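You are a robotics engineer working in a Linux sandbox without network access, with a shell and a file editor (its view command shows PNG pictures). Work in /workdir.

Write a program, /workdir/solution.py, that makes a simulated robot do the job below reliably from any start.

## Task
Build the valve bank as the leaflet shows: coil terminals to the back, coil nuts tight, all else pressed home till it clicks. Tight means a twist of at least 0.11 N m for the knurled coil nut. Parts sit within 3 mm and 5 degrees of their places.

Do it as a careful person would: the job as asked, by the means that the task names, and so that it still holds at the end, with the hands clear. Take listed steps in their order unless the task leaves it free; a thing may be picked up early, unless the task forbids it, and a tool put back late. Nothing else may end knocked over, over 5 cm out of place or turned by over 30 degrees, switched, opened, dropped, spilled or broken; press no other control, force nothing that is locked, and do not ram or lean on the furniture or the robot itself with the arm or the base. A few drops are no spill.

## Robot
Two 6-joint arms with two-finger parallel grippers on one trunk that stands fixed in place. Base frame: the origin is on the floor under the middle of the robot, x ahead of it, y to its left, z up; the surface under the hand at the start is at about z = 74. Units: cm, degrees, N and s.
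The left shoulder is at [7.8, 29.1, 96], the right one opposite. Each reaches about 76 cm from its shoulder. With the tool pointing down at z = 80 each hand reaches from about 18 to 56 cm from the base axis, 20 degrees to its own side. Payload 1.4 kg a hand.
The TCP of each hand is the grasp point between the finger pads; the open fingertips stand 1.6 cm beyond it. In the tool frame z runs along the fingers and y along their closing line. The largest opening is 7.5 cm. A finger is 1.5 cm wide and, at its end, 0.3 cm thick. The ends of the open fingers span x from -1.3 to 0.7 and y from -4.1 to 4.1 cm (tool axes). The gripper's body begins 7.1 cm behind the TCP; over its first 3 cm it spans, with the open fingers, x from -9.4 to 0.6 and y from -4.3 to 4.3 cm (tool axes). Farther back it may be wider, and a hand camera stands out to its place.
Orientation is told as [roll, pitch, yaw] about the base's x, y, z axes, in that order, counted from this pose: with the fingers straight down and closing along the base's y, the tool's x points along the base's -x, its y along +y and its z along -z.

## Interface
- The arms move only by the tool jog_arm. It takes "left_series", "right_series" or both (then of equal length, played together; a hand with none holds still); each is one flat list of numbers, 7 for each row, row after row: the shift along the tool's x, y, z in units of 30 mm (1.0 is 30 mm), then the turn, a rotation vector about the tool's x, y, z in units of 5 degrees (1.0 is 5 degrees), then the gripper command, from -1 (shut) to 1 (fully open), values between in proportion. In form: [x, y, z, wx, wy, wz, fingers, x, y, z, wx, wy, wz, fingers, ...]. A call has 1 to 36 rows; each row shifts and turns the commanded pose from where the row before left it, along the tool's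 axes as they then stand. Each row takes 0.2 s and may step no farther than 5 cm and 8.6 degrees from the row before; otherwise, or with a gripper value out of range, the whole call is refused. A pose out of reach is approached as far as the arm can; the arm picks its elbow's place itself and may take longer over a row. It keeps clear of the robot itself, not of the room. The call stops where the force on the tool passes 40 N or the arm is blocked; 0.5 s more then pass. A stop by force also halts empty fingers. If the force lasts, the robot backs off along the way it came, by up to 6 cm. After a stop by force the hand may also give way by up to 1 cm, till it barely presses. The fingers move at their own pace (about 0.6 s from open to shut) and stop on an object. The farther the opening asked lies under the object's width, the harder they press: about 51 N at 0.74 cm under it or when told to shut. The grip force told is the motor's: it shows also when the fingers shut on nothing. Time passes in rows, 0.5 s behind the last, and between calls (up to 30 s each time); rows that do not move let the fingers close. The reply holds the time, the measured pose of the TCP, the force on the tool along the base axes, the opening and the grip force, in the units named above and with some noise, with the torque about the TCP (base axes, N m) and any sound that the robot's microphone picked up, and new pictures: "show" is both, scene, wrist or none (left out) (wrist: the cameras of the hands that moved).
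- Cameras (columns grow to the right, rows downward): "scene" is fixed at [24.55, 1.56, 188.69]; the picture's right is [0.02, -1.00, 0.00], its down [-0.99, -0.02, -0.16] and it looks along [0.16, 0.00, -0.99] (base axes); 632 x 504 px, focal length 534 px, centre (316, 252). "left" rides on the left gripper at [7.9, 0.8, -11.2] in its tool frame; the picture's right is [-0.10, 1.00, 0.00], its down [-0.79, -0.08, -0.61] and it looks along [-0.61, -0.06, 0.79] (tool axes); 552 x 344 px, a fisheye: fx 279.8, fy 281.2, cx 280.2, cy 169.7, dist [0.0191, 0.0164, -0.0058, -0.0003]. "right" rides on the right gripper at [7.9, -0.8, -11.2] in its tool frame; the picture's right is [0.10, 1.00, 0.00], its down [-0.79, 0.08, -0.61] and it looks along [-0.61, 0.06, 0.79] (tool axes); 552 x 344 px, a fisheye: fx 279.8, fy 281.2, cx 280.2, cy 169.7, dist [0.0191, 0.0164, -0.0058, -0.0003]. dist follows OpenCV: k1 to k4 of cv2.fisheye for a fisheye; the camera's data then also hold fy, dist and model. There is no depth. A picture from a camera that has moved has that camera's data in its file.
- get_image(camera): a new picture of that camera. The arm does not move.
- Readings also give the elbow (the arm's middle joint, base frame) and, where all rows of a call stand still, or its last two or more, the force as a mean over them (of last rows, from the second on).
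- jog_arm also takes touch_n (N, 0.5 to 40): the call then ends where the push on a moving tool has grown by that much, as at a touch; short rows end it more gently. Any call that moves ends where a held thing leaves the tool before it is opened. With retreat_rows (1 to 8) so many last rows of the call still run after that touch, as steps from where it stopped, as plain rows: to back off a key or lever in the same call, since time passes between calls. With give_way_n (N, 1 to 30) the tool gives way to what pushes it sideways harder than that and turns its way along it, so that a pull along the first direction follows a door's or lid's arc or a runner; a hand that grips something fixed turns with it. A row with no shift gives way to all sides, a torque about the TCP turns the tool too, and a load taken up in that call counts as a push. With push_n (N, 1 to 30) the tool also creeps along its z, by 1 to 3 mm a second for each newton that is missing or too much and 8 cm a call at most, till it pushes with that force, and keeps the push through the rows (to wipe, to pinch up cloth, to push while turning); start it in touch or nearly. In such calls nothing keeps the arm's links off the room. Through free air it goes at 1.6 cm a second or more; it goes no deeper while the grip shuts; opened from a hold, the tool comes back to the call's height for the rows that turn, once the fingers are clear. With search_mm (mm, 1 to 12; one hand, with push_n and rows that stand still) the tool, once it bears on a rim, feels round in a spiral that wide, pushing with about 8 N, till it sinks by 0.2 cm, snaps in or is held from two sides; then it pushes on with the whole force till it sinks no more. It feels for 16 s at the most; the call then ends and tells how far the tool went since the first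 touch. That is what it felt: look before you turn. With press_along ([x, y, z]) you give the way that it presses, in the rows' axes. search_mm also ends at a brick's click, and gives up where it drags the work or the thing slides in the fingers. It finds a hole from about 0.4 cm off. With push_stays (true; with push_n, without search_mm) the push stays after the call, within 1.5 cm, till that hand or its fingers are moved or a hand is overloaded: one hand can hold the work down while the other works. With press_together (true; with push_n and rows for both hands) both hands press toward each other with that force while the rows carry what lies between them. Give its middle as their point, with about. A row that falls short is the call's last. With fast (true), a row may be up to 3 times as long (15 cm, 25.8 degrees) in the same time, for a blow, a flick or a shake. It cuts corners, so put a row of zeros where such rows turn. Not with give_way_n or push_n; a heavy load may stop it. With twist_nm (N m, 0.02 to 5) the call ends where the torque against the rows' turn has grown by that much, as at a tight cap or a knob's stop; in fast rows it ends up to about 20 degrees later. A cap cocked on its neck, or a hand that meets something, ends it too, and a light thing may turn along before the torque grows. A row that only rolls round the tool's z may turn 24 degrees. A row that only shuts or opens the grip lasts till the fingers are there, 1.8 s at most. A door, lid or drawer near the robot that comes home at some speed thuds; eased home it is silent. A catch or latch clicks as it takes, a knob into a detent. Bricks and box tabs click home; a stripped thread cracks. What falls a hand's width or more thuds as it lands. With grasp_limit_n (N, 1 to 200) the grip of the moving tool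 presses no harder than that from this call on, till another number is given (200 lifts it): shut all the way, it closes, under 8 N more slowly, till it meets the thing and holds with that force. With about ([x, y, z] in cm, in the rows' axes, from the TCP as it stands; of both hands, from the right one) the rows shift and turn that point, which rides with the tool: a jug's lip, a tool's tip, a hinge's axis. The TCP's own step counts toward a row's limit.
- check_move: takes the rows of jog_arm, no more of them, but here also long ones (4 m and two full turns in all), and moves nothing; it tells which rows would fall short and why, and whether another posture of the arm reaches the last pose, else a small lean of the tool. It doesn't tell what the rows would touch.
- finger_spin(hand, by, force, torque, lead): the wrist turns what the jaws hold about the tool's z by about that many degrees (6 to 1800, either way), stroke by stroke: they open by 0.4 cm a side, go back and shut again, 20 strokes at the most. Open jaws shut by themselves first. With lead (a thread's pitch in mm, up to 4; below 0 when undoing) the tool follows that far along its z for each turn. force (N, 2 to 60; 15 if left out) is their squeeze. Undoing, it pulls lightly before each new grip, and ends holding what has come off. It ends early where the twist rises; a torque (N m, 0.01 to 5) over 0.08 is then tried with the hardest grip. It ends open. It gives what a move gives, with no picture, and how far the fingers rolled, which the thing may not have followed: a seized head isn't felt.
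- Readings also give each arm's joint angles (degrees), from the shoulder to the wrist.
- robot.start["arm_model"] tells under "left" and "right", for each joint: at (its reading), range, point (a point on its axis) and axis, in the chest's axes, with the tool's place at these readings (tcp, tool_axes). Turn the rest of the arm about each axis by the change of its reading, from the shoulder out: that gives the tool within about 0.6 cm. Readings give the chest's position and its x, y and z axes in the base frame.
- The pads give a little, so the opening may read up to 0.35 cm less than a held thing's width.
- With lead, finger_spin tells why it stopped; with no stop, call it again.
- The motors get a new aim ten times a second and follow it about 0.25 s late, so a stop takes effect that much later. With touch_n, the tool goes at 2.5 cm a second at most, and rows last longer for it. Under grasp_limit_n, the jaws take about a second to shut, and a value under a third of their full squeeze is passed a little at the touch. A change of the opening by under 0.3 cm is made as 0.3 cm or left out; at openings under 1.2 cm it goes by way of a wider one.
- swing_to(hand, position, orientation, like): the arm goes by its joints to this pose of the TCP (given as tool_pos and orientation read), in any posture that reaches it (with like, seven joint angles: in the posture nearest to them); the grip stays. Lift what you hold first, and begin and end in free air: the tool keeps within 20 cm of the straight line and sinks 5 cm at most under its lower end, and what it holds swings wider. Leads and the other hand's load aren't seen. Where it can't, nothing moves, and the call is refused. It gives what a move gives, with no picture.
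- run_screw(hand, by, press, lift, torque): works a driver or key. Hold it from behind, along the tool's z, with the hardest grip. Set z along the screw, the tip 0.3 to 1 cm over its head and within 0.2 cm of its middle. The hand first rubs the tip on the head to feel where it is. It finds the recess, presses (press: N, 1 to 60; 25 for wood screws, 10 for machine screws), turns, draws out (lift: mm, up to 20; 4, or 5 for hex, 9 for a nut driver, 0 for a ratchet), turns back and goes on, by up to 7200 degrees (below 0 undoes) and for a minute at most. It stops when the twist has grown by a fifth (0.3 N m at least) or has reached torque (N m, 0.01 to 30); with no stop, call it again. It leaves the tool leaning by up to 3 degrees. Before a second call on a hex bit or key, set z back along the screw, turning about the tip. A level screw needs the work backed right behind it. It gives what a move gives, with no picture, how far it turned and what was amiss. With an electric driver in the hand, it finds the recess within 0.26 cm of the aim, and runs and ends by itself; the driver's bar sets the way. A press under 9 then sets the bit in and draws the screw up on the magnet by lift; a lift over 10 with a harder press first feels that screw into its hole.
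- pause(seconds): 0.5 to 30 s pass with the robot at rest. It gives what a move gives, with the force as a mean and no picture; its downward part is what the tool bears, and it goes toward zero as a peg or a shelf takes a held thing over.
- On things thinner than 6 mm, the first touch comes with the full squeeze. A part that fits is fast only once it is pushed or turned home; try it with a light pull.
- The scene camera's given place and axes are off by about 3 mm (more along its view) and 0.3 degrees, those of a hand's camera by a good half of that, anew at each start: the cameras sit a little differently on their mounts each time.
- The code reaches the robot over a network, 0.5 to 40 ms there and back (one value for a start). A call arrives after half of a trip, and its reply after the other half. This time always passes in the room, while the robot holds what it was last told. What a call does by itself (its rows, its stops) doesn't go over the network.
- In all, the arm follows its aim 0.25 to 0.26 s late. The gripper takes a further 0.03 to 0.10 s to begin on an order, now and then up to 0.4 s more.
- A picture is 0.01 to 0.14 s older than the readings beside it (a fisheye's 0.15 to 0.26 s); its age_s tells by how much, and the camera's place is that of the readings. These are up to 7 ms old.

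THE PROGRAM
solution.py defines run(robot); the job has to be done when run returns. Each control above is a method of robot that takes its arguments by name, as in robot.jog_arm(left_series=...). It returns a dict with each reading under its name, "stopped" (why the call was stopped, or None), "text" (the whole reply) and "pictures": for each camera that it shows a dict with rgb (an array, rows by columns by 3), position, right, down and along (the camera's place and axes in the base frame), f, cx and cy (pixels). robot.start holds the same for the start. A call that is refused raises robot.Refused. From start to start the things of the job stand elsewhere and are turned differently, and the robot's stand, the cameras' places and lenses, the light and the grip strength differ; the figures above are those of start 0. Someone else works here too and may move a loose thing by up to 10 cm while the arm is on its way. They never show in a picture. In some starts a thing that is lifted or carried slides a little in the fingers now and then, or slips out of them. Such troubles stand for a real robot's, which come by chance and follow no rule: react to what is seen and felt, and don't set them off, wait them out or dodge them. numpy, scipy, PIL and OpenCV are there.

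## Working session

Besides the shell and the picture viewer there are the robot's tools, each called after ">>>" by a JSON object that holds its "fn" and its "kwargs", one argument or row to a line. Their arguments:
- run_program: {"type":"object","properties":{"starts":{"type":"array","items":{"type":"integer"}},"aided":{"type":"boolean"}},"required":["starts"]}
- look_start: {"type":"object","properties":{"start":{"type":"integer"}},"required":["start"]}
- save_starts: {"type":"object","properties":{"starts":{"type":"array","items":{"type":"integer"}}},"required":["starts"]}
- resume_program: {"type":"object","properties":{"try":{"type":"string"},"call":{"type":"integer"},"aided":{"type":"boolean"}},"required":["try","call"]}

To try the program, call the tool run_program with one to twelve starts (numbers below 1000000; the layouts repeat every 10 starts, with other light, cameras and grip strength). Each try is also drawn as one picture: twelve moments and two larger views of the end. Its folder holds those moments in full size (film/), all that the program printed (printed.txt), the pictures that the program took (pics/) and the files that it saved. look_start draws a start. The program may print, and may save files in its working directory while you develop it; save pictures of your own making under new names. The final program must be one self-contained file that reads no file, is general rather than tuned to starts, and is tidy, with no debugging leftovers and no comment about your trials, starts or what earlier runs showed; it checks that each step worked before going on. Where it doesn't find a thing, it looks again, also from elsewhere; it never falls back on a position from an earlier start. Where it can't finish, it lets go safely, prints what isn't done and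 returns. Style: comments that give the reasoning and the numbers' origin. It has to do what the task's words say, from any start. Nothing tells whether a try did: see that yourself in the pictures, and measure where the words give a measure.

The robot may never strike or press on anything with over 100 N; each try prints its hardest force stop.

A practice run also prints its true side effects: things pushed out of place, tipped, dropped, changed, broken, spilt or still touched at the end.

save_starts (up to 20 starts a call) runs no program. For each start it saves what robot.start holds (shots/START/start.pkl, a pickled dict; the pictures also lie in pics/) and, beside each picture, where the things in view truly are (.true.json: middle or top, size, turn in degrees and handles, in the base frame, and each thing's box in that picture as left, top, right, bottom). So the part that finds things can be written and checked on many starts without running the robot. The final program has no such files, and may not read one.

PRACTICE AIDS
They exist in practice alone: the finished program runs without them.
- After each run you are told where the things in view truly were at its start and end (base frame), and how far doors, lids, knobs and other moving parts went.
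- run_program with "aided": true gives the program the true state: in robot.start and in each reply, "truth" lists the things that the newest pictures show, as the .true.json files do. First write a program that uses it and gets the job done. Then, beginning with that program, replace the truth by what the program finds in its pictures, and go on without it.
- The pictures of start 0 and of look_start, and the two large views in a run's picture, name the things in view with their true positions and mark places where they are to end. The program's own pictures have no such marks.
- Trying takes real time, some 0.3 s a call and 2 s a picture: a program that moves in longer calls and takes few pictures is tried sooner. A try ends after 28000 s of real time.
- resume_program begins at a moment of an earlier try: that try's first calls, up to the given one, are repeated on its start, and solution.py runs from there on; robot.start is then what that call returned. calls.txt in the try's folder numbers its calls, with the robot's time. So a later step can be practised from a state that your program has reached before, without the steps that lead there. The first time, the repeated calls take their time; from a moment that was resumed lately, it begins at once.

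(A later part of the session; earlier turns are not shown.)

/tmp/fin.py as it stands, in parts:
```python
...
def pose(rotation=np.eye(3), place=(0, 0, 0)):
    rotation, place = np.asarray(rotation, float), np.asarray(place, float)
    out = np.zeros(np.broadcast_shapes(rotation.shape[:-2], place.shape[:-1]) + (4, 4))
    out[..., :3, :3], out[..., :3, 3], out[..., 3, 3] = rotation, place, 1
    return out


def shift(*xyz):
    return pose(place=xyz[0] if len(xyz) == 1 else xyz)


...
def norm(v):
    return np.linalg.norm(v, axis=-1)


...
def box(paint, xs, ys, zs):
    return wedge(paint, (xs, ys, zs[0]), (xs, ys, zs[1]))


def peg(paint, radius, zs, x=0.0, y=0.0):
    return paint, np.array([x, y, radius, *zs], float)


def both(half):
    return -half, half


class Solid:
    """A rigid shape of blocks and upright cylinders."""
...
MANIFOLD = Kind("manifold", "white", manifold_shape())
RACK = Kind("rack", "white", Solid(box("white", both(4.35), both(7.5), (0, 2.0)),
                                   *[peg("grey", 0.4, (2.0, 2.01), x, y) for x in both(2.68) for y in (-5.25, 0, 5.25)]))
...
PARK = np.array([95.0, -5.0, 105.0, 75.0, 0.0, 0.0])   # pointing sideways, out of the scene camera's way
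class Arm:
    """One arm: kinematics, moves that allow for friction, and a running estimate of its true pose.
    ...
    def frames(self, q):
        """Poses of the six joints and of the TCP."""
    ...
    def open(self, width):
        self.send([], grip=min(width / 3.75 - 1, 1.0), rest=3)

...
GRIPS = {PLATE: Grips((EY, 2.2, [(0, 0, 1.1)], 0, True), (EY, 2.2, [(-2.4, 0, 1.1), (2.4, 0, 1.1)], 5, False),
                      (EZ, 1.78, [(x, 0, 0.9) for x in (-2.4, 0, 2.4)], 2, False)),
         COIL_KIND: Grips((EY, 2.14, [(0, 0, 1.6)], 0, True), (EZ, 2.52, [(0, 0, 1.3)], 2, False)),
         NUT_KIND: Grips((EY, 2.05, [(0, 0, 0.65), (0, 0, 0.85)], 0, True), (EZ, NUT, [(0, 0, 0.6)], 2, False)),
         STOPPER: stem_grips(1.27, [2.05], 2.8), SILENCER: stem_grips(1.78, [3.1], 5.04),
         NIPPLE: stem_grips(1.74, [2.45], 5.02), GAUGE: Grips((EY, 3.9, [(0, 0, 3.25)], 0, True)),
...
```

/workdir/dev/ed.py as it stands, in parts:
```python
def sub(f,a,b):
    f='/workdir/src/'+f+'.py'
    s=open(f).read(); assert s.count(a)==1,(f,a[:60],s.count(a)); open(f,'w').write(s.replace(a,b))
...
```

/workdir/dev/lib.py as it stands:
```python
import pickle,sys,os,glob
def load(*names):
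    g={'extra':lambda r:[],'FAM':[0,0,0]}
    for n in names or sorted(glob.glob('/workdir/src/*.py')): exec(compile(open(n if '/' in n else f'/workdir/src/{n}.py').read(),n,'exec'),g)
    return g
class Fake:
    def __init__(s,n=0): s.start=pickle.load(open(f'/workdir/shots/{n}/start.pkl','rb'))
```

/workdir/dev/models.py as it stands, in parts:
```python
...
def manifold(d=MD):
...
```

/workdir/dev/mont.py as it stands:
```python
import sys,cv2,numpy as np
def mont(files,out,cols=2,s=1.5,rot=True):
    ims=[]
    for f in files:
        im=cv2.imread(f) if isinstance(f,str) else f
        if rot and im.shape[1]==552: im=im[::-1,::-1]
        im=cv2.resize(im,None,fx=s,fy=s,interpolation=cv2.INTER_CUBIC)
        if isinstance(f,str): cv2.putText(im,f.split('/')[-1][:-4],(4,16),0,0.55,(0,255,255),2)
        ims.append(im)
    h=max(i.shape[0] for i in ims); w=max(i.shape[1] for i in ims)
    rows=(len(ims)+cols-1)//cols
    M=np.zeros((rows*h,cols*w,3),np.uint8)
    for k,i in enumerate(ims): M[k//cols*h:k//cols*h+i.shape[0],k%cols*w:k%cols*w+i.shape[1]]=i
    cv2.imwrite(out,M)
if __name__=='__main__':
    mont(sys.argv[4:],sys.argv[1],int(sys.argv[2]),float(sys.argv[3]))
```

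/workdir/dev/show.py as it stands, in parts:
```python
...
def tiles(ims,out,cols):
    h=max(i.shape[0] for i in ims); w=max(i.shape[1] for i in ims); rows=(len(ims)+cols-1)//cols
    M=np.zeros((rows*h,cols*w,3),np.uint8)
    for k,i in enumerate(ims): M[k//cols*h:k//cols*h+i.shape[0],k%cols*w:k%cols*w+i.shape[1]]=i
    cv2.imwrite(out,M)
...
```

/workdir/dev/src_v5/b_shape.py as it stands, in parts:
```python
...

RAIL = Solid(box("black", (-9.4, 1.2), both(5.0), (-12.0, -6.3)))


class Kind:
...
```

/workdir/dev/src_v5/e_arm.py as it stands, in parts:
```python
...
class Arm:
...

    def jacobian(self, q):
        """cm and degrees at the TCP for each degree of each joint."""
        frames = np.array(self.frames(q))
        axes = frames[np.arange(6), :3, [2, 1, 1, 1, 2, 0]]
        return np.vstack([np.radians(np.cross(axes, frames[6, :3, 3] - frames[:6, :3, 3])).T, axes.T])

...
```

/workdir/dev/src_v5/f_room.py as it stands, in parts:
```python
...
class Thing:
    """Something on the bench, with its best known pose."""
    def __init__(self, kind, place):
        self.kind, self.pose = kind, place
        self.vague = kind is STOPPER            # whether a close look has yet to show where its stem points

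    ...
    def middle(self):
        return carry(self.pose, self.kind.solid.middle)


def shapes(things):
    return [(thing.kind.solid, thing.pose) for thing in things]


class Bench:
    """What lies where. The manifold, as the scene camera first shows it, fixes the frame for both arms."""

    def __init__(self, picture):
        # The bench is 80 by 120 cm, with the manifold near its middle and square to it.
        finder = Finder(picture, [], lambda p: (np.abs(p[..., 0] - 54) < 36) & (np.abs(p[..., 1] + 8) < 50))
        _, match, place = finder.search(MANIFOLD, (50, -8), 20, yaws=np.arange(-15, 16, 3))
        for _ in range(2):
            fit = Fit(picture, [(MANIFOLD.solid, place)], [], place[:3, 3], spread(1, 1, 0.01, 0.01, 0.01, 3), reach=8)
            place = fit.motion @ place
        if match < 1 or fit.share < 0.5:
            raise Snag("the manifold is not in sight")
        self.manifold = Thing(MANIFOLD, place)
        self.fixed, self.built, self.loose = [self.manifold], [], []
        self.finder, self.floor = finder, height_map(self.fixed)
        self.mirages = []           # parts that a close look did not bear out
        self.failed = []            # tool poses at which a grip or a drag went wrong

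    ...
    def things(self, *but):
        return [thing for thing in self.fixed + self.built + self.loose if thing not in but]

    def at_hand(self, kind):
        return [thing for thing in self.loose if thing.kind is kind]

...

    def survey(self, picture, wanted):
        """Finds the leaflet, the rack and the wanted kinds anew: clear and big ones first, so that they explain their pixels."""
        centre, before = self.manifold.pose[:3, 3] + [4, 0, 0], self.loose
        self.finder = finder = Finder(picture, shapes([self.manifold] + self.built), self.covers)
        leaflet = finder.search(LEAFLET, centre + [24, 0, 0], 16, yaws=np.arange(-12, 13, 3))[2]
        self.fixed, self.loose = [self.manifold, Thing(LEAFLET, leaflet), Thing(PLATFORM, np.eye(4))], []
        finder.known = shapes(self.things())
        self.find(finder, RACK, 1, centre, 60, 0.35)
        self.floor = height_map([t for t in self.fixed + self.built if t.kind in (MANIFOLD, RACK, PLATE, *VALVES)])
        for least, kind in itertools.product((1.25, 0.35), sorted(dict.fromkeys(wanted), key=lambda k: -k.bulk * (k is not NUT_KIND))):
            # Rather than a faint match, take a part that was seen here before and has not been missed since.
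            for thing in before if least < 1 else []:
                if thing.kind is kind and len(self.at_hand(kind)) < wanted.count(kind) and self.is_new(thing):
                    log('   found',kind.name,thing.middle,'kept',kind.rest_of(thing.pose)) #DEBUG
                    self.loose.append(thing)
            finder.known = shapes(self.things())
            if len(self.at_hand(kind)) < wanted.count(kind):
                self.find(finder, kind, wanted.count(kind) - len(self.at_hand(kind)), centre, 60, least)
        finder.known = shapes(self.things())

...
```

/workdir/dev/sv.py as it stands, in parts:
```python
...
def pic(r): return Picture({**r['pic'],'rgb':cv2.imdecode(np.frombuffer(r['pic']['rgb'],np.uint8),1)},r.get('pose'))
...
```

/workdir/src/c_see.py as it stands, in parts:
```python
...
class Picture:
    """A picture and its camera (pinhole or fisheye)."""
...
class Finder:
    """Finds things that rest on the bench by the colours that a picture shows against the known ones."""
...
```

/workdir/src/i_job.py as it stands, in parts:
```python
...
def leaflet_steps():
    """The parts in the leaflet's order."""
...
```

```bash
cd /workdir; cat src/i_job.py; cat dev/rec.py
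```

```text
# ---------------------------------------------------------------- the job

class Step:
    """One part of the leaflet: its place on the manifold, how deep it goes in (cm), and the steps that it sits on."""

    def __init__(self, name, kind, place, depth, *hosts):
        self.name, self.kind, self.place, self.depth, self.hosts = name, kind, place, depth, hosts
        self.thing, self.done, self.tries = None, False, 0
        self.fast = kind is COIL_KIND           # whether it has clicked or come tight; a coil only slides on
        # A nut is let go on the tip of its tube, after a first twist of 4 times 15 degrees at least.
        self.run, self.lift = (4, 0.0) if kind is NUT_KIND else (0, depth)
        self.seat = self.start = self.support = None

    def locate(self, manifold):
        self.seat = manifold @ self.place
        self.start = shift(0, 0, self.depth - self.lift) @ self.seat
        self.support = self.seat[2, 3] + self.depth * (self.kind in (STOPPER, SILENCER, NIPPLE, GAUGE))


def leaflet_steps():
    """The parts in the leaflet's order."""
    *valves, plate = [Step(kind.name, kind, shift(0.08, y, DECK), PIN) for kind, y in zip(VALVES + [PLATE], STATIONS)]
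    coils = [Step("coil on the " + v.name, COIL_KIND, v.place @ shift(TUBE, 0, BODY), TIP - BODY, v) for v in valves]
    nuts = [Step("nut on the " + v.name, NUT_KIND, c.place @ shift(0, 0, COIL), TIP - BODY - COIL, v, c)
            for v, c in zip(valves, coils)]

    def plug(name, kind, port, *hosts):
        stem = kind.solid.pegs[0, 4]
        return Step(name, kind, port @ shift(0, 0, -stem), stem, *hosts)

    stoppers = [plug("stopper in the " + v.name, STOPPER, v.place @ shift(FRONT_PORT, 0, BODY), v) for v in valves[2:]]
    # In each pair of end ports the back one comes first, since the hand comes in from the front.
    names, kinds = ("back silencer", "front silencer", "gauge", "nipple"), (SILENCER, SILENCER, GAUGE, NIPPLE)
    ends = [plug(name, kind, shift(*port, DECK)) for name, kind, port in zip(names, kinds, END_PORTS)]
    return valves + [plate] + coils + nuts + stoppers + ends


class Job:
    """Works through the leaflet. One hand works at a time, while the other waits at the side."""

    def __init__(self, robot):
        self.robot, self.steps, self.bench = robot, leaflet_steps(), None
        self.hands = [Hand(robot, side) for side in ("left", "right")]
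        self.cleared = []           # spots from which a part was to be moved early
        self.unsure = False         # whether a mishap calls for a new look at everything
        for hand in self.hands:
            hand.reset_aim()

    def use(self, hand):
        self.hands[hand is self.hands[0]].park()
        if not hand.calibrated:
            hand.calibrate()
        return hand

    def handiest(self, price_for):
        """The hand with the lowest price, or the one that is already out if it is nearly as good."""
        prices = [price_for(hand)[0] + 3 * (abs(hand.q[0]) > PARK[0] - 6) for hand in self.hands]
        if min(prices) == np.inf:
            raise Snag("neither hand can get there")
        return self.use(self.hands[np.argmin(prices)])

    # -- finding

    def survey(self):
        for hand in self.hands:
            hand.park()
        data = self.robot.get_image(camera="scene")
        REC.append(dict(tag='survey',t=self.hands[0].reply['time'],side='scene',pic=small(data['pictures']['scene']),truth=data.get('truth'))); log('    look',len(REC)-1,'survey') #DEBUG
        picture = Picture(data["pictures"]["scene"])
        if self.bench is None:
            self.bench = Bench(picture)
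            for hand in self.hands:
                hand.bench = self.bench
            for step in self.steps:
                step.locate(self.bench.manifold.pose)
        self.bench.survey(picture, [step.kind for step in self.steps if not step.thing])

    def hunt(self, kind):
        """Seeks a part that the scene camera does not show clearly with the hand cameras.

        First come the likely spots on the open bench, then all of the bench, then the spots on and by other things.
        """
        bench, (x, y, _) = self.bench, self.bench.manifold.middle
        likely, doubtful = [[(spot, 2.5, 0) for spot in spots] for spots in bench.suspects(kind)]
        # The strip right behind the bank shows only from the side.
        behind = [(np.array([x + 8, y + 9 * side, TABLE]), 10, -75 * side) for side in (1, -1)]
        grid = [(np.array([ahead, across, TABLE]), 12, 0) for ahead in (48, 62, 35) for across in (8, -8, 28, -28, 46, -46)]
        for spot, reach, yaw in likely + behind + grid + doubtful:
            hand = self.use(min(self.hands, key=lambda h: norm(h.base - spot)))
            TAG[0]='hunt '+kind.name #DEBUG
            with contextlib.suppress(Snag):
                picture = hand.view(spot, 9 + reach / 2, yaw, 10)
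                finder, level = Finder(picture, hand.others(), bench.covers), bench.floor[cells(spot)] if reach < 3 else TABLE
                spots = [spot] if reach < 3 else [s for p in (kind.paint, "steel") for s in finder.seeds(kind, p, spot, reach)[:2]]
                for near in spots:
                    place, share = finder.identify(Thing(kind, shift(near[0], near[1], level) @ kind.rests[0]), 2.5, level)
                    if share > 0.4 and bench.is_new(Thing(kind, place), 2):
                        say('== hunted',kind.name,place[:3,3],kind.rest_of(place),share) #DEBUG
                        return bench.loose.append(Thing(kind, place))
        bench.mirages = [thing for thing in bench.mirages if thing.kind is not kind]
        raise Snag("it is nowhere to be seen")

    # -- fetching

    def confirm(self, thing):
        """Looks at a part from where the camera sees it best; if it is not there, it was moved or was a glint or a shadow."""
        hand = self.use(min(self.hands, key=lambda h: norm(h.base - thing.middle)))
        TAG[0]='confirm '+thing.kind.name #DEBUG
        seen = False
        for yaw in (0, 40, -40):
            seen |= hand.sight(hand.view(thing.middle, 10, yaw, 15), thing)
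            if seen and not thing.vague:
                break
        if not seen:
            self.bench.mirages.append(thing)
            raise Snag("the part is not where it was")
        thing.vague = False

    def approach(self, plan, aside, limit):
        """Brings a hand over the part and has a close look, till the best grip is the one that the hand is set for."""
        thing, hand = plan.thing, None

        def favour(picks):
            price = self.bench.shunned(picks.tool)
            if hand is None:
                return price
            change = 1.5 * (picks.arm != self.hands.index(hand)) + np.minimum(norm(turn_of(inverse(hand.tool) @ picks.tool)) / 20, 2)
            # Each look shifts the prices a little, so changing the grip yet again gets dearer.
            return price + change * max(5 * (looks - 1), 1)

        for looks in range(6):
            choice = plan.choose(favour, aside, limit)
            if choice is None:
                return None
            picks, best, _ = choice
            tool = picks.tool[best]
            say('   pick',thing.kind.name,'LR'[picks.arm[best]],thing.middle,'lean',np.degrees(np.arcsin(-tool[2,0])),'yaw',np.degrees(np.arctan2(-tool[0,1],tool[1,1])),'w',plan.grips.widths[picks.grip[best]],'$',picks.price[best],plan.total,choice[2],picks.skewed[best],quiet=True) #DEBUG
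            if hand is self.hands[picks.arm[best]] and norm(turn_of(inverse(hand.tool) @ tool)) < 20:
                return choice
            hand = self.use(self.hands[picks.arm[best]])
            self.bench.failed.append(tool)
            hand.hover(tool, 4.5, 7.5)
            TAG[0]='pick '+thing.kind.name #DEBUG
            seen = hand.sight(hand.look(), thing)
            if seen:
                self.bench.failed.pop()
            if thing.vague or not seen:
                self.confirm(thing)
                hand = None
        raise Snag("the looks at the part do not agree")

    def fetch(self, thing, step, aside=False, limit=13):
        """Picks a part up, setting it down and gripping it anew until a hand holds it as its seat needs.

        With aside it is only taken to a free spot. Gives the hand, or None if all grips cost more than the limit.
        """
        plan = Plan(self.bench, self.hands, thing, step)
        for _ in range(6):
            choice = self.approach(plan, aside, limit)
            if choice is None:
                return None
            picks, best, home = choice
            hand, grip = self.hands[picks.arm[best]], picks.grip[best]
            self.bench.failed.append(picks.tool[best])
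            point, width = carry(picks.places[picks.place[best]], plan.grips.points[grip]), plan.grips.widths[grip]
            holds = hand.grasp(thing, picks.tool[best], point, width, picks.widest(hand, best, width))
            self.bench.failed.pop()
            if not holds:
                continue
            if home:
                return hand
            TAG[0]='put' #DEBUG
            stop = plan.stops.best(picks.arm[best], grip, plan.onward)
            hand.set_down(plan.stops.places[plan.stops.place[stop]], plan.stops.tool[stop], plan.stops.gap[stop])
            if aside:
                return hand
        raise Snag("no grip suits the seat")

    def step_for(self, kind):
        return next(step for step in self.steps if step.kind is kind and not step.thing)

    def awkward(self, thing):
        """Whether a part has fallen on the bank, or lies behind it where it will be hard to get at once that has grown."""
        x, y, z = carry(inverse(self.bench.manifold.pose), thing.middle)
        if sum(norm(thing.middle - spot) < 1.5 for spot in self.cleared) > 2 or not -5 < x < 25:
            return False
        if x < 5:
            return z > DECK
        last = max(k for k, step in enumerate(self.steps) if step.kind is thing.kind)
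        others, bank = self.bench.things(thing), [Thing(step.kind, step.seat) for step in self.steps[:last] if not step.thing]
        later = pick_price(self.hands, others + bank, thing)
        log('   later',thing.kind.name,thing.middle,later) #DEBUG
        return later > 7 and later >= pick_price(self.hands, others, thing) + 1.5

    def bring_forward(self):
        """Moves such parts to a free spot first."""
        while len(self.cleared) < 30 and (thing := next(filter(self.awkward, self.bench.loose), None)):
            say('== early',thing.kind.name,thing.middle) #DEBUG
            self.cleared.append(thing.middle)
            if not self.fetch(thing, self.step_for(thing.kind), aside=True):
                self.make_way(thing)

    def best_drag(self, thing, others):
        """The cheapest way to drag a part to where a hand can take it: the price of both, the hand, its pose, the way and the force."""
        points, best = carry(thing.pose, thing.kind.solid.points), (40.0, None, None, None, None)
        level, heights, ways = points[:, 2].min(), height_map(others), []
        for length, ahead in itertools.product((6, 10, 16), spin(EZ, ROUND)[:, :3, 0]):
            # The fingers start 1 cm off and the soft arm trails its command, so the part gets some 2 cm less far.
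            way, end = length * ahead, (length - 2) * ahead
            swath = heights[cells(points + np.linspace(0.05, 1.0, 16)[:, None, None] * way)] > level + 0.1
            # A part on the bank may brush what stands there, but it has to end on the bare bench, far from the edge.
            if (swath.mean() <= 0.1 * (level > TABLE + 1) and heights[cells(points + end)].max() < TABLE + 0.1
                    and self.bench.covers(thing.middle + way + 12 * ahead)):
                there = Thing(thing.kind, shift(end + (TABLE - level) * EZ) @ thing.pose)
                # Where it still cannot be taken, getting it nearer to a shoulder is progress too.
                nearer = max(min(norm((there.middle - hand.base)[:2]) for hand in self.hands) - 40, 16)
                ways.append((min(pick_price(self.hands, others, there), nearer) + 0.3 * length, way))
        space = Space(others, level)
        for (price, way), hand in itertools.product(sorted(ways, key=lambda w: w[0]), self.hands):
            if price + 1 < best[0] and norm((thing.middle - hand.base)[:2]) < 76:
                more, tool, force = hand.drag_pose(space, thing, way)
                best = (price + more, hand, tool, way, force) if price + more < best[0] else best
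        return best

    def make_way(self, thing):
        """For a part that is hard to take: moves a neighbour that is in the way, drags it clear, or else makes do."""
        self.confirm(thing)
        price, hand, tool, way, force = self.best_drag(thing, self.bench.things(thing))
        bold = pick_price(self.hands, self.bench.things(thing), thing, True)
        say('== hard',thing.kind.name,thing.middle,price,bold,way) #DEBUG
        for other in sorted(self.bench.loose, key=lambda t: norm(t.middle - thing.middle))[1:4]:
            without = self.bench.things(thing, other)
            eased = min(pick_price(self.hands, without, thing, True), self.best_drag(thing, without)[0])
            if eased + 4 <= min(price, bold) and norm(other.middle - thing.middle) < 15:
                say('== blocker',other.kind.name,other.middle,eased) #DEBUG
                if self.fetch(other, self.step_for(other.kind), aside=True):
                    return
        if hand and price < bold + 8:
            TAG[0]='drag'; say('== drag',thing.kind.name,thing.middle,way,'lean',np.degrees(np.arccos(-tool[2,2])),tool[:3,:3].ravel()) #DEBUG
            self.use(hand).drag(thing, tool, way, force)
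            self.survey()
        elif not self.fetch(thing, self.step_for(thing.kind), aside=True, limit=99):
            raise Snag("no hand can take it")

    # -- building

    def place(self, step):
        """Fetches a step's part and puts it on its seat; gives the hand and whether it clicked."""
        for _ in range(5):
            if not self.bench.at_hand(step.kind):
                self.survey()
            if not self.bench.at_hand(step.kind):
                self.hunt(step.kind)
            self.bring_forward()
            things = sorted(self.bench.at_hand(step.kind), key=lambda t: norm(t.middle - step.seat[:3, 3])
                            + 30 * sum(norm(t.middle - tool[:3, 3]) < 3 for tool in self.bench.failed))
            for thing in things:
                hand = self.fetch(thing, step)
                if hand:
                    TAG[0]='insert '+step.name #DEBUG
                    return hand, hand.insert(step)
            if things:
                self.make_way(things[0])
        raise Snag("no hand can take it")

    def check(self, step, hand=None):
        """Measures how far a part is off its seat, from where a hand is or else from other sides; None if it is gone."""
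        TAG[0]='check '+step.name #DEBUG
        off = hand.see_fitted(hand.look(), step) if hand else None
        for yaw in (0, 35, -35):
            if off is None:
                hand = self.use(self.hands[int(step.seat[1, 3] < 0)])
                off = hand.see_fitted(hand.view(step.seat[:3, 3], 8, yaw, 25), step)
        say('    off',step.name,off,[x[1:] for x in truths(hand.reply,step.thing.middle,1.5) if step.kind.name.split()[0] in x[0]]) #DEBUG
        return off

    def secure(self, step, hand=None, clicked=False):
        """Sees to it that a part that is on its seat is home, or tight."""
        for pushes in range(9):
            off = self.check(step, hand)
            # One that still stands far proud after three pushes has missed its hole, and counts as loose again.
            if not clicked and (off is None or pushes > 2 and off[2] > 0.6 and not step.fast):
                self.bench.built.remove(step.thing)
                step.thing, step.fast = None, step.kind is COIL_KIND
                raise Snag("the part is not on its seat")
            high = 0 if off is None else off[2]
            step.fast |= clicked
            if step.kind in (COIL_KIND, NUT_KIND):
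                if step.fast and high < 0.3:
                    return
            # A part looks flush 1 mm before its click, so it is pushed on from other sides till that is heard.
            # One that has clicked earlier may well be home still; then two pushes change nothing.
            elif clicked or high < 0.6 and pushes >= (2 if step.fast else 8):
                return
            if step.kind is NUT_KIND:
                hand, clicked = self.handiest(lambda h: h.stroke_pose(step)), True
                TAG[0]='screw' #DEBUG
                hand.tighten(step, high)
            else:
                hand = self.handiest(lambda h: h.tap_pose(step))
                TAG[0]='tap' #DEBUG
                clicked = hand.tap(step)
        raise Snag("the part does not go home")

    def inspect(self):
        """A valve that has clicked can still be left leaning by 4 degrees; one that leans by 2 is pressed down again."""
        for valve in self.steps:
            if valve.kind in VALVES and valve.done:
                hand = self.use(self.hands[int(valve.seat[1, 3] < 0)])
                TAG[0]='inspect' #DEBUG
                things = [step.thing for step in self.steps if step.thing and valve in (step, *step.hosts)]
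                valve.done = hand.see_tilt(hand.view(valve.seat[:3, 3], 11, 0, 25), valve, things) < 2

    def recover(self):
        """Empties the hands and has a new look at the bench."""
        for hand in self.hands:
            try:
                hand.check_load()
                if hand.thing:
                    hand.put_away()
            except Snag:
                if hand.thing:
                    hand.let_go(0.7)
        self.survey()

    def attempt(self, name, tries, action):
        """Tries an action, with a fresh look after each mishap; tells whether it worked."""
        for _ in range(tries):
            try:
                if self.unsure:
                    self.recover()
                self.unsure = True
                action()
                self.unsure = False
                return True
            except (Snag, self.robot.Refused, ValueError, IndexError) as snag:
                print(f"{name}: {snag}")
                log('SNAG',name,repr(snag),[f.name for f in __import__('traceback').extract_tb(snag.__traceback__)][-4:]) #DEBUG
        return False

    def next_step(self):
        """The first step that is left. One that has failed 8 times waits till the end, and gets 4 more tries then."""
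        for hand in self.hands:
            # A pop tells that something near the hand has been levered out, so all that is pressed home again.
            for spot, step in itertools.product(hand.pops, self.steps):
                step.done &= step.kind in (COIL_KIND, NUT_KIND) or norm((step.seat[:3, 3] - spot)[:2]) > 6
            hand.pops = []
        left = [step for step in self.steps if not step.done and step.tries < 12 and all(host.done for host in step.hosts)]
        return min(left, key=lambda step: step.tries // 8, default=None)

    def work(self):
        while step := self.next_step():
            if SKIP(step): step.tries=99; continue #DEBUG
            if not step.tries: say('=====',step.name,self.hands[0].reply['time'],self.hands[1].reply['time'],round(time.time()-T0)); dump() #DEBUG
            step.tries += 1
            step.done = self.attempt(step.name, 1, lambda: self.secure(step, *([] if step.thing else self.place(step))))

    def build(self):
        if not self.attempt("survey", 3, self.survey):
            return
        # Plans count on each arm's true reach, so both are calibrated first.
        for hand in self.hands[::-1]:
            self.attempt("calibration", 2, lambda: self.use(hand))
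        for _ in range(3):
            self.work()
            self.attempt("last look", 2, self.inspect)
            if not self.next_step():
                break


def run(robot):
    job = Job(robot)
    try:
        job.build()
    finally:
        dump() #DEBUG
        for hand in job.hands:
            job.attempt("clearing the hands", 2, hand.park)
    missing = [step.name + " (no click heard)" * step.done for step in job.steps if not (step.done and step.fast)]
    print("Not done: " + ", ".join(missing) if missing else "The valve bank is built.")

import pickle, time, os, sys
np.set_printoptions(precision=2,suppress=True,linewidth=200)
REC=[]; LAGS=[]
TAG=['']
LOGF=[None]
def log(*a):
    if LOGF[0] is None: LOGF[0]=open('log.txt','w',buffering=1)
    print(*[round(float(x),2) if isinstance(x,(float,np.floating)) else x for x in a],file=LOGF[0])
def say(*a,quiet=True):
    log(*a)
    if not quiet: print(*[round(float(x),2) if isinstance(x,(float,np.floating)) else x for x in a])
def small(p): return {**p,'rgb':cv2.imencode('.jpg',p['rgb'],[1,97,cv2.IMWRITE_JPEG_SAMPLING_FACTOR,cv2.IMWRITE_JPEG_SAMPLING_FACTOR_444])[1].tobytes()}
def dump():
    pickle.dump([{**r,'fits':[dict(pixels=f.edges.pixels.astype('f4'),matched=f.matched.astype('f2'),share=f.share) for f in r.get('fits',[]) if hasattr(f,'edges')]} for r in REC],open('rec.pkl','wb'))
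    pickle.dump(LAGS,open('lags.pkl','wb'))
def extra(reply):
    return [l for l in reply['text'].split('\n') if not l.startswith(('time','left_','right_','chest','left j','right j','stops so far'))]
def truths(reply,near,r=2.5):
    T=reply.get('truth'); T=T['things'] if isinstance(T,dict) else T
    return [(x['name'],x['centre'],x['yaw'],x['tilt']) for x in T or [] if norm(np.array(x['centre'])-near)<r]
T0=time.time()


def SKIP(step): return time.time()-T0>4500
```

```bash
cd /workdir; cat dev/sv.py; cat dev/show.py; cat dev/s5.py; cat dev/mk.sh; ls dev; ls shots/13; python3 - <<'E'
import pickle,numpy as np
np.set_printoptions(precision=2,suppress=True)
for n in range(50):
    s=pickle.load(open(f'shots/{n}/start.pkl','rb'))
    p=s['pictures']['scene']
    print(n,np.array(p['position']),np.array(p['along']),round(p['f']),p['rgb'].shape,np.array(s['chest position']))
E
```

```text
# offline surveys: sv.py RUN_startN:idx ...
from lib import *
import re,time
G=load(); OUT=[]; G['log']=lambda *a:OUT.append(a); globals().update(G)
np.set_printoptions(precision=1,suppress=True,linewidth=200)
def pic(r): return Picture({**r['pic'],'rgb':cv2.imdecode(np.frombuffer(r['pic']['rgb'],np.uint8),1)},r.get('pose'))
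C={}
def state(run,idx):
    d=glob.glob('/workdir/runs/'+run+'*')[0]
    if d not in C: R=pickle.load(open(d+'/rec.pkl','rb')); C[d]=R,Bench(pic(R[0]))
    R,B=C[d]; steps=leaflet_steps(); B.built=[]; B.loose=[]; B.mirages=[]
    for s in steps: s.locate(B.manifold.pose)
    for l in open(d+'/log.txt'):
        if l.startswith(f'    look {idx} '): break
        m=re.match(r'    pressed (.*) True (True|False)',l)
        if m:
            s=next(s for s in steps if s.name==m[1])
            if not s.thing: s.thing=Thing(s.kind,s.seat); B.built.append(s.thing)
    return R,B,steps
def truth(r):
    T=r['truth']; T=T['things'] if isinstance(T,dict) else T
    return T or []
if __name__=='__main__':
  for a in sys.argv[1:]:
    run,idx=a.split(':'); R,B,steps=state(run,int(idx)); OUT.clear(); t0=time.time()
    B.survey(pic(R[int(idx)]),[s.kind for s in steps if not s.thing])
    print(a,round(time.time()-t0,1),' | '.join(f"{o[1][:6]} {o[2]} {o[3]} r{o[4]}" for o in OUT if 'found' in o[0] and (os.environ.get('A') or o[1]=='nut')))
import sys,pickle,cv2,numpy as np
sys.path.insert(0,'/workdir/dev')
from mont import mont
def tiles(ims,out,cols):
    h=max(i.shape[0] for i in ims); w=max(i.shape[1] for i in ims); rows=(len(ims)+cols-1)//cols
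    M=np.zeros((rows*h,cols*w,3),np.uint8)
    for k,i in enumerate(ims): M[k//cols*h:k//cols*h+i.shape[0],k%cols*w:k%cols*w+i.shape[1]]=i
    cv2.imwrite(out,M)
if __name__=='__main__':
    R=pickle.load(open('/workdir/runs/004_start0/rec.pkl','rb'))
    tag=sys.argv[1].split(','); s=float(sys.argv[2]); cols=int(sys.argv[3]); hw,hh=int(sys.argv[4]),int(sys.argv[5])
    sel=[int(x) for x in sys.argv[6:]]
    ims=[]
    for i,r in enumerate(R):
        if r['tag'] in tag and (not sel or i in sel):
            im=r['pic']['rgb'][...,::-1]
            if r['tag']!='scene':
                im=im[::-1,::-1]; cy=344-100; cx=552-280
                if hw<276: im=im[max(0,cy-hh):cy+hh,cx-hw:cx+hw]
            im=cv2.resize(im,None,fx=s,fy=s,interpolation=cv2.INTER_CUBIC); cv2.putText(im,str(i),(4,16),0,0.55,(0,255,255),2); ims.append(im)
    tiles(ims,'/workdir/v/m.png',cols)
# first surveys of runs against the layouts
from sv import *
for d in sorted(sum([glob.glob('/workdir/runs/'+a+'*/rec.pkl') for a in sys.argv[1:]],[])):
    R=pickle.load(open(d,'rb')); P=pic(R[0]); OUT.clear()
    B=Bench(P); steps=leaflet_steps(); B.survey(P,[s.kind for s in steps])
    n=int(d.split('/')[-2].split('start')[1]); ref=pickle.load(open(f'/workdir/dev/lay{n%10}.pkl','rb')); off=B.manifold.pose[:3,3]-ref[0][1][:3,3]
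    K={k.name:k for k in GRIPS}; miss=[]
    for name,m in ref:
        if name in K:
            t=Thing(K[name],m); e=min([norm((u.middle-off-t.middle)[:2]) for u in B.at_hand(K[name])],default=99)
            if e>1.2: miss.append(f"{name} {t.middle[:2].round()} {e:.1f}")
    m=min((float(o[3]),o[1]) for o in OUT if 'found' in o[0] and o[1]!='rack')
    print(d.split('/')[-2],len(B.loose),miss,'min match',m,flush=True)
#!/bin/bash
cd /workdir; cat src/*.py dev/rec.py "$@" > solution.py; python3 -m py_compile solution.py
b1.py
base0.py
blk.npy
cal003.pkl
cal003b.pkl
cam.py
ck.py
deck.py
dims.py
e1.py
e10.py
e11.py
e12.py
e2.py
e20.py
e21.py
e22.py
e23.py
e3.py
e30.py
e31.py
e32.py
e4.py
e7.py
e8.py
e9.py
ed.py
eng.py
f1.py
f2.py
f3.py
fg.py
final.sh
i1.py
k1.py
kin.py
lay0.pkl
lay0b.pkl
lay1.pkl
lay1b.pkl
lay2.pkl
lay2b.pkl
lay3.pkl
lay3b.pkl
lay4.pkl
lay4b.pkl
lay5.pkl
lay5b.pkl
lay6.pkl
lay6b.pkl
lay7.pkl
lay7b.pkl
lay8.pkl
lay8b.pkl
lay9.pkl
lay9b.pkl
lg.sh
lib.py
mans.pkl
masks.pkl
md.pkl
md2.pkl
mk.sh
models.py
mont.py
n1.py
n2.py
n3.py
n4.py
ncases.pkl
o1.pkl
o1.py
o1_stopper.pkl
o2.py
or.py
p1.py
p2.py
p3.py
p4.py
p5.py
p6.py
p7.py
paints.pkl
pd.py
pf.py
plot.py
pr.py
rec.py
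rect.py
rv.py
s1.py
s10.py
s2.py
s3.py
s4.py
s5.py
s6.py
s7.py
s8.py
s9.py
show.py
sl.py
src_v1
src_v2
src_v3
src_v4
src_v5
st.py
sv.py
t1.py
t2.py
t3.py
t4.py
t5.py
t6.py
t7.py
t8.py
tr.py
undef.py
viz.py
w1.py
x.py
zoom.py
pics
start.pkl
0 [ 24.55   1.56 188.69] [ 0.16  0.   -0.99] 534 (504, 632, 3) [ 0.    0.01 95.98]
1 [ 26.7   19.24 191.11] [ 0.12 -0.17 -0.98] 517 (504, 632, 3) [ 0.    0.   95.98]
2 [  8.12  -3.68 226.66] [ 0.27  0.04 -0.96] 692 (504, 632, 3) [ 0.01 -0.   96.01]
3 [  7.46 -14.15 225.23] [ 0.24  0.13 -0.96] 692 (504, 632, 3) [ 0.    0.01 95.99]
4 [ 21.89  -4.4  193.95] [ 0.2   0.03 -0.98] 505 (504, 632, 3) [ 0.01  0.01 96.  ]
5 [  7.4   -9.74 194.59] [ 0.32  0.1  -0.94] 544 (504, 632, 3) [ 0.   -0.01 95.99]
6 [  3.58 -31.93 223.78] [ 0.27  0.2  -0.94] 692 (504, 632, 3) [ 0.01 -0.01 96.  ]
7 [ 15.38  -7.74 188.94] [ 0.27  0.02 -0.96] 524 (504, 632, 3) [-0.01  0.   96.  ]
8 [ 17.39   0.71 190.93] [ 0.22 -0.1  -0.97] 530 (504, 632, 3) [-0.   -0.01 96.  ]
9 [ 18.04  -2.34 195.88] [ 0.22 -0.03 -0.97] 503 (504, 632, 3) [-0.01  0.01 96.01]
10 [ 10.36  35.54 215.86] [ 0.22 -0.21 -0.95] 670 (504, 632, 3) [-0.01  0.01 96.  ]
11 [  3.59   0.89 185.47] [ 0.37  0.01 -0.93] 588 (504, 632, 3) [ 0.   -0.01 96.  ]
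12 [ -0.8   13.91 223.33] [ 0.32 -0.08 -0.94] 692 (504, 632, 3) [-0.    0.01 96.  ]
13 [ -3.78 -81.25 192.11] [ 0.32  0.54 -0.78] 692 (504, 632, 3) [ 0.01  0.   96.  ]
14 [ 17.62  -0.29 192.67] [ 0.27 -0.03 -0.96] 505 (504, 632, 3) [ 0.03 -0.01 96.01]
15 [ -0.4    6.23 191.85] [ 0.37 -0.05 -0.93] 611 (504, 632, 3) [ 0.   -0.01 96.01]
16 [ -6.88 -90.41 188.49] [ 0.38  0.56 -0.74] 692 (504, 632, 3) [ 0.02  0.01 96.  ]
17 [ 25.32 -30.76 189.38] [ 0.18  0.18 -0.97] 503 (504, 632, 3) [ 0.    0.01 96.01]
18 [ 10.73   6.74 188.1 ] [ 0.27 -0.15 -0.95] 545 (504, 632, 3) [-0.   -0.   95.99]
19 [  3.23 -27.45 228.72] [ 0.29  0.1  -0.95] 692 (504, 632, 3) [ 0.   -0.   96.01]
20 [ 19.68   2.   187.93] [ 0.18  0.03 -0.98] 508 (504, 632, 3) [-0.01 -0.01 96.  ]
21 [ 18.54 -18.12 188.19] [ 0.18  0.15 -0.97] 505 (504, 632, 3) [ 0.01 -0.   96.01]
22 [ 23.28 -20.02 192.35] [ 0.19  0.21 -0.96] 507 (504, 632, 3) [-0.01 -0.01 96.  ]
23 [ 19.46  60.67 174.3 ] [ 0.29 -0.45 -0.84] 627 (504, 632, 3) [-0.01  0.02 96.01]
24 [ 20.37  -2.31 193.51] [ 0.25 -0.01 -0.97] 508 (504, 632, 3) [ 0.01 -0.   96.02]
25 [  6.4  -14.38 193.87] [ 0.32  0.06 -0.94] 639 (504, 632, 3) [-0.   -0.01 96.01]
26 [ 16.92 -29.94 185.88] [ 0.33  0.15 -0.93] 620 (504, 632, 3) [ 0.    0.02 96.01]
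27 [ 18.46  -8.78 189.93] [ 0.24  0.04 -0.97] 532 (504, 632, 3) [-0.01  0.   95.99]
28 [  -7.87 -133.26  130.1 ] [ 0.43  0.83 -0.37] 692 (504, 632, 3) [-0.02  0.   96.01]
29 [  6.95 -39.19 191.47] [ 0.34  0.26 -0.9 ] 516 (504, 632, 3) [ 0.01  0.01 96.  ]
30 [ 24.94  14.35 187.5 ] [ 0.14 -0.12 -0.98] 504 (504, 632, 3) [ 0.01  0.   95.98]
31 [ 27.93   9.77 192.33] [ 0.16 -0.05 -0.99] 556 (504, 632, 3) [ 0.    0.   95.98]
32 [ 19.35 -12.53 192.73] [ 0.26  0.11 -0.96] 595 (504, 632, 3) [ 0.01  0.   96.  ]
33 [ 11.93 -16.1  189.22] [ 0.29  0.14 -0.95] 586 (504, 632, 3) [ 0.   -0.01 96.  ]
34 [-17.1  -82.14 190.9 ] [ 0.42  0.49 -0.76] 658 (504, 632, 3) [ 0.    0.01 96.01]
35 [  7.76 -64.3  174.3 ] [ 0.32  0.51 -0.8 ] 536 (504, 632, 3) [ 0.01 -0.   96.01]
36 [ 21.04 -15.52 194.12] [ 0.18  0.13 -0.97] 518 (504, 632, 3) [-0.01  0.   96.  ]
37 [ 14.4  -12.44 188.61] [ 0.27  0.07 -0.96] 526 (504, 632, 3) [-0.01 -0.01 95.98]
38 [ 20.24 -18.12 192.29] [ 0.22  0.13 -0.97] 511 (504, 632, 3) [-0.01 -0.01 95.98]
39 [ 19.54   3.08 195.46] [ 0.2  -0.08 -0.98] 565 (504, 632, 3) [ 0.    0.01 96.01]
40 [ 24.54  -2.   188.74] [ 0.11  0.05 -0.99] 477 (504, 632, 3) [-0.01 -0.01 95.99]
41 [ 14.27 -23.42 185.58] [ 0.26  0.22 -0.94] 571 (504, 632, 3) [-0.01 -0.01 96.  ]
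42 [ 22.54 -29.57 190.01] [ 0.21  0.28 -0.94] 491 (504, 632, 3) [ 0.   -0.02 96.  ]
43 [ 22.53  20.73 192.25] [ 0.23 -0.11 -0.97] 592 (504, 632, 3) [-0.03 -0.   95.99]
44 [  3.9   28.16 220.66] [ 0.32 -0.24 -0.92] 681 (504, 632, 3) [ 0.    0.   95.99]
45 [ 15.86 -33.07 192.38] [ 0.27  0.27 -0.92] 583 (504, 632, 3) [ 0.01 -0.02 96.01]
46 [  1.96  -1.61 226.02] [ 0.29 -0.04 -0.96] 692 (504, 632, 3) [-0.    0.01 96.01]
47 [  8.91 -29.2  222.16] [ 0.26  0.15 -0.96] 692 (504, 632, 3) [-0.   -0.01 96.  ]
48 [ -8.28  36.25 167.27] [ 0.48 -0.43 -0.76] 611 (504, 632, 3) [-0.01 -0.01 95.99]
49 [  7.1   92.86 172.09] [ 0.32 -0.68 -0.66] 692 (504, 632, 3) [ 0.   -0.01 96.01]
```

```bash
cd /workdir; cat > dev/v1.py <<'E'
from sv import *
from show import tiles
ims=[]
for n in (13,16):
    R=pickle.load(open(f'/workdir/runs/029_start{n}/rec.pkl','rb')); ims.append(pic(R[0]).rgb[...,::-1].copy())
for n in (28,49,23,48):
    s=pickle.load(open(f'/workdir/shots/{n}/start.pkl','rb')); ims.append(s['pictures']['scene']['rgb'][...,::-1].copy())
tiles(ims,'/workdir/v/m.png',3)
E
cd dev; python3 v1.py; cat lib.py
```

```text
import pickle,sys,os,glob
def load(*names):
    g={'extra':lambda r:[],'FAM':[0,0,0]}
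    for n in names or sorted(glob.glob('/workdir/src/*.py')): exec(compile(open(n if '/' in n else f'/workdir/src/{n}.py').read(),n,'exec'),g)
    return g
class Fake:
    def __init__(s,n=0): s.start=pickle.load(open(f'/workdir/shots/{n}/start.pkl','rb'))
```

View /workdir/v/m.png

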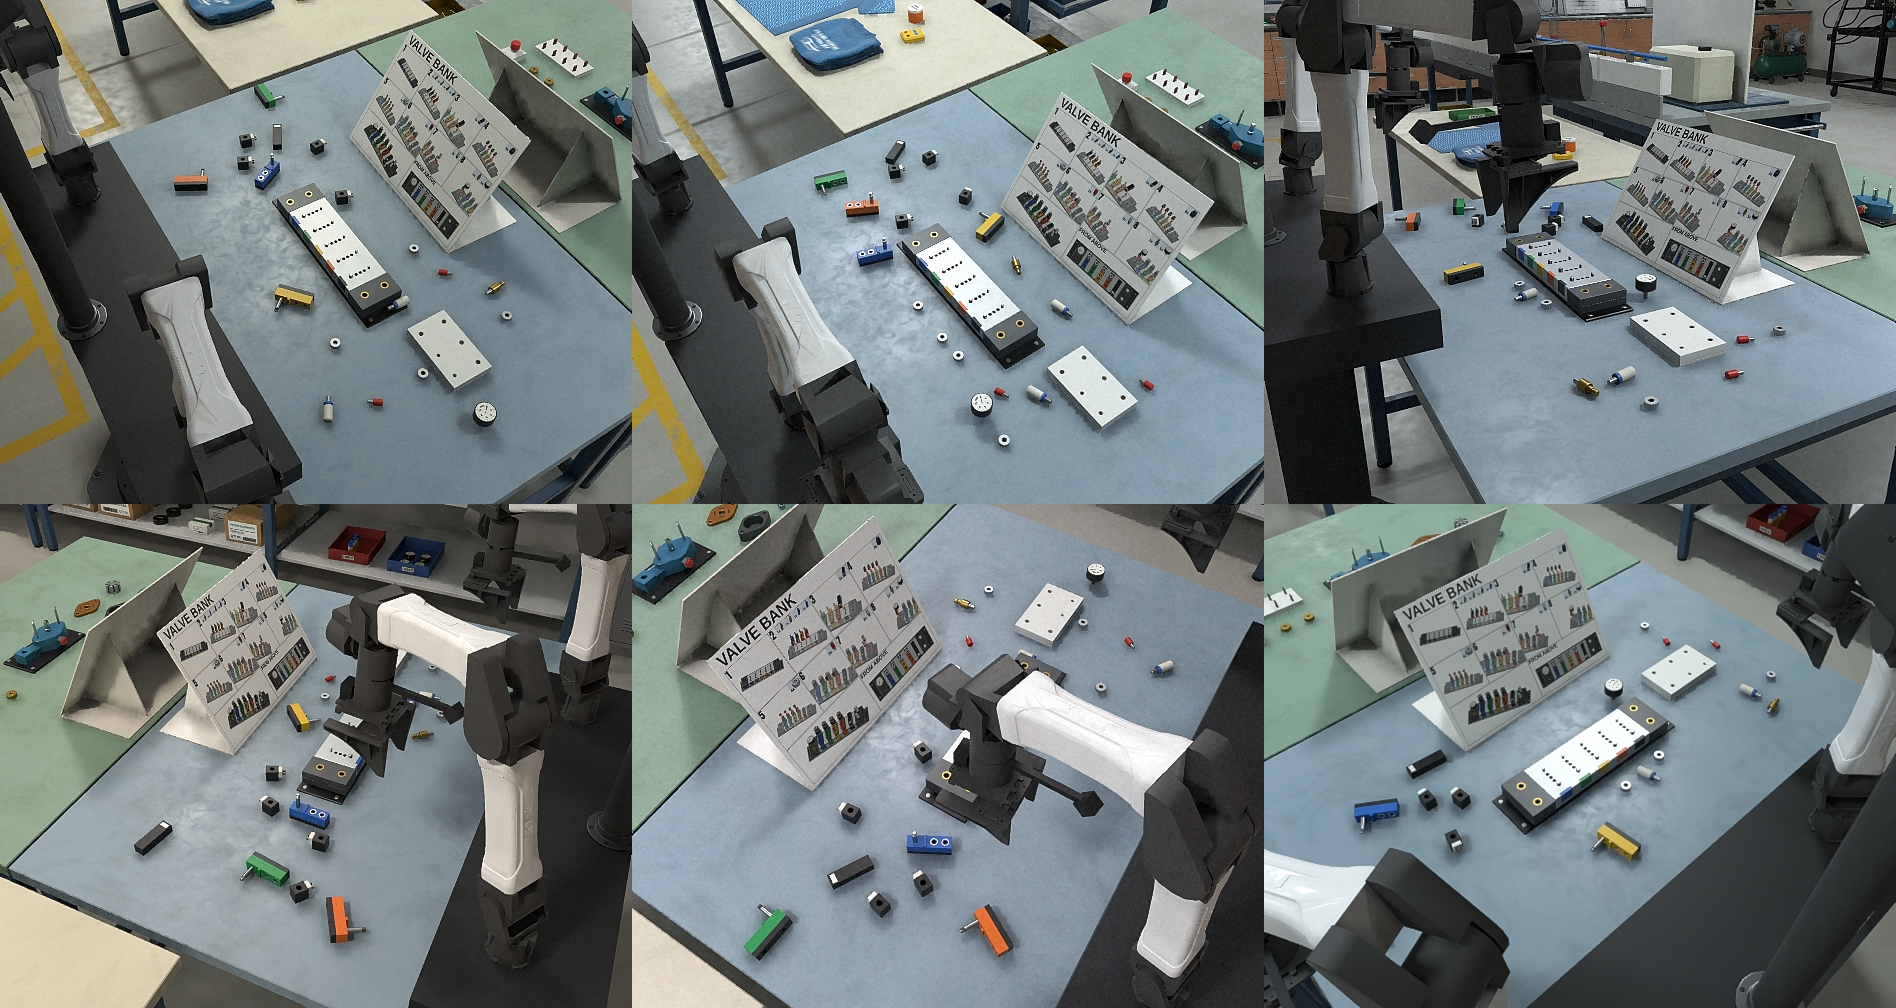

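```bash
cd /workdir; cat dev/ed.py; PYTHONPATH=dev python3 - <<'E'
from ed import *
sub('b_shape','''RAIL = Solid(box("black", (-9.4, 1.2), both(5.0), (-12.0, -6.3)))
''','''RAIL = Solid(box("black", (-9.4, 1.2), both(5.0), (-12.0, -6.3)))
LIMB = Solid(peg("black", 8.0, both(7.0)))              # a string of these covers an arm in the scene camera's picture
''')
sub('e_arm','''    def jacobian(self, q):''','''    def silhouette(self):
        joints = np.array(self.frames(self.q))[[1, 2, 3, 4, 6], :3, 3]
        return [(LIMB, shift(p)) for a, b in zip(joints, joints[1:]) for p in np.linspace(a, b, int(norm(b - a) / 8) + 2)]

    def jacobian(self, q):''')
sub('f_room','''    def __init__(self, picture):
        # The bench is 80 by 120 cm, with the manifold near its middle and square to it.
        finder = Finder(picture, [], lambda''','''    def __init__(self, picture, arms):
        # The bench is 80 by 120 cm, with the manifold near its middle and square to it.
        finder = Finder(picture, arms, lambda''')
sub('f_room','''[(MANIFOLD.solid, place)], [], place''','''[(MANIFOLD.solid, place)], arms, place''')
sub('f_room','''    def survey(self, picture, wanted):''','''    def survey(self, picture, arms, wanted):''')
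sub('f_room','''Finder(picture, shapes([self.manifold] + self.built), self.covers)''','''Finder(picture, shapes([self.manifold] + self.built) + arms, self.covers)''')
import re
s=open('src/f_room.py').read().replace('finder.known = shapes(self.things())','finder.known = shapes(self.things()) + arms'); open('src/f_room.py','w').write(s)
E
cat > dev/s11.py <<'E'
# surveys of start shots / runs with arms masked
from sv import *
def check(name,n,P,arms):
    OUT.clear(); t0=time.time()
    try: B=Bench(P,arms)
    except Snag as e: print(name,'FAIL',e); return
    steps=leaflet_steps(); B.survey(P,arms,[s.kind for s in steps])
    ref=pickle.load(open(f'/workdir/dev/lay{n%10}.pkl','rb')); off=B.manifold.pose[:3,3]-ref[0][1][:3,3]
    K={k.name:k for k in GRIPS}; miss=[]; refs=[Thing(K[a],m) for a,m in ref if a in K]
    for t in refs:
        e=min([norm((u.middle-off-t.middle)[:2]) for u in B.at_hand(t.kind)],default=99)
        if e>1.6: miss.append(f"{t.kind.name} {t.middle[:2].round()}")
    F=[o for o in OUT if 'found' in o[0] and o[1]!='rack']; good=[];bad=[]
    for o in F:
        e=min(norm((o[2]-off-t.middle)[:2]) for t in refs if t.kind.name==o[1])
        (good if e<1.6 else bad).append((float(o[3]),o[1],o[2][:2].round()))
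    good.sort(key=lambda g:g[0])
    lf=[m for a,m in ref if a=='leaflet']; le=(B.fixed[1].pose[:2,3]-off[:2]-lf[0][:2,3]) if lf else None
    rk=[m for a,m in ref if a=='rack']; re_=[t.pose[:2,3]-off[:2]-rk[0][:2,3] for t in B.fixed if t.kind is RACK]
    print(name,'off',off[:2],'leaf',le,'rack',re_,'miss',miss,'phantom',[(b[0],b[1],b[2]) for b in bad],'weak',[(g[0],g[1][:4]) for g in good[:4]],round(time.time()-t0),flush=True)
    return B
if __name__=='__main__':
  for a in sys.argv[1:]:
    if a.isdigit():
        n=int(a); F=Fake(n); arms=[s for side in ('left','right') for s in Arm(F,side).silhouette()]
        check(a,n,Picture(F.start['pictures']['scene']),arms)
    else:
      for d in sorted(glob.glob('/workdir/runs/'+a+'*/rec.pkl')):
        R=pickle.load(open(d,'rb')); n=int(d.split('/')[-2].split('start')[1]); F=Fake(0); arms=[]
        for side in ('left','right'):
            A=Arm(F,side); A.q=PARK*[A.outward,1,1,1,1,1]; arms+=A.silhouette()
        check(d.split('/')[-2],n,pic(R[0]),arms)
E
cd dev; (python3 s11.py 029 > /tmp/a.txt &  python3 s11.py 23 28 34 35 48 49 > /tmp/b.txt; wait); cat /tmp/a.txt /tmp/b.txt | sed 's/array//g' | fold -w 230
```

```text
def sub(f,a,b):
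    f='/workdir/src/'+f+'.py'
    s=open(f).read(); assert s.count(a)==1,(f,a[:60],s.count(a)); open(f,'w').write(s.replace(a,b))
def between(f,a,b,new):
    f='/workdir/src/'+f+'.py'
    s=open(f).read(); i=s.index(a); j=s.index(b,i) if b else len(s); open(f,'w').write(s[:i]+new+s[j:])
029 off [-0.7 -0.1] leaf [-0.  0.] rack [] miss ['orange valve [33. 28.]', 'gauge [ 37. -58.]', 'plate [72. 26.]', 'coil [42. 26.]', 'silencer [ 43. -33.]', 'silencer [ 40. -38.]', 'nut [ 35. -33.]', 'nut [ 43. -50.]'] phantom [(2
.4, 'plate', ([59., 32.])), (3.12, 'coil', ([28., 38.])), (4.05, 'nut', ([72., 25.])), (3.83, 'nut', ([72., 29.])), (0.4, 'gauge', ([61., 37.]))] weak [(0.72, 'gree'), (1.87, 'blue'), (2.0, 'stop'), (2.1, 'yell')] 23
23 FAIL the manifold is not in sight
28 off [0.  0.1] leaf [ 0.6 -1.8] rack [([-0.1, -0.2])] miss ['blue valve [64. 20.]', 'green valve [46. 34.]', 'yellow valve [30. -7.]', 'orange valve [29. 29.]', 'gauge [ 58. -33.]', 'coil [61. 12.]', 'coil [57.  7.]', 'coil [49.
 13.]', 'coil [44. 21.]', 'nut [ 39. -18.]'] phantom [(2.15, 'gauge', ([ 79., -41.])), (1.7, 'coil', ([ 60., -31.])), (1.54, 'coil', ([29., -9.])), (1.6, 'nut', ([32., 33.])), (0.4, 'coil', ([28., 24.]))] weak [(1.77, 'sile'), (2.
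1, 'nut'), (2.27, 'sile'), (2.34, 'nipp')] 46
34 FAIL the manifold is not in sight
35 FAIL the manifold is not in sight
48 off [0.2 0.4] leaf [0.5 0.4] rack [([-0.2, -0.2])] miss ['green valve [46. 34.]', 'orange valve [29. 29.]', 'gauge [ 58. -33.]', 'coil [49. 13.]', 'coil [44. 21.]', 'nut [ 39. -64.]'] phantom [(1.85, 'gauge', ([82., -2.])), (1.
33, 'coil', ([ 59., -34.])), (1.57, 'nut', ([51., 13.]))] weak [(1.02, 'blue'), (1.37, 'sile'), (1.48, 'sile'), (1.82, 'nipp')] 19
49 FAIL the manifold is not in sight
```

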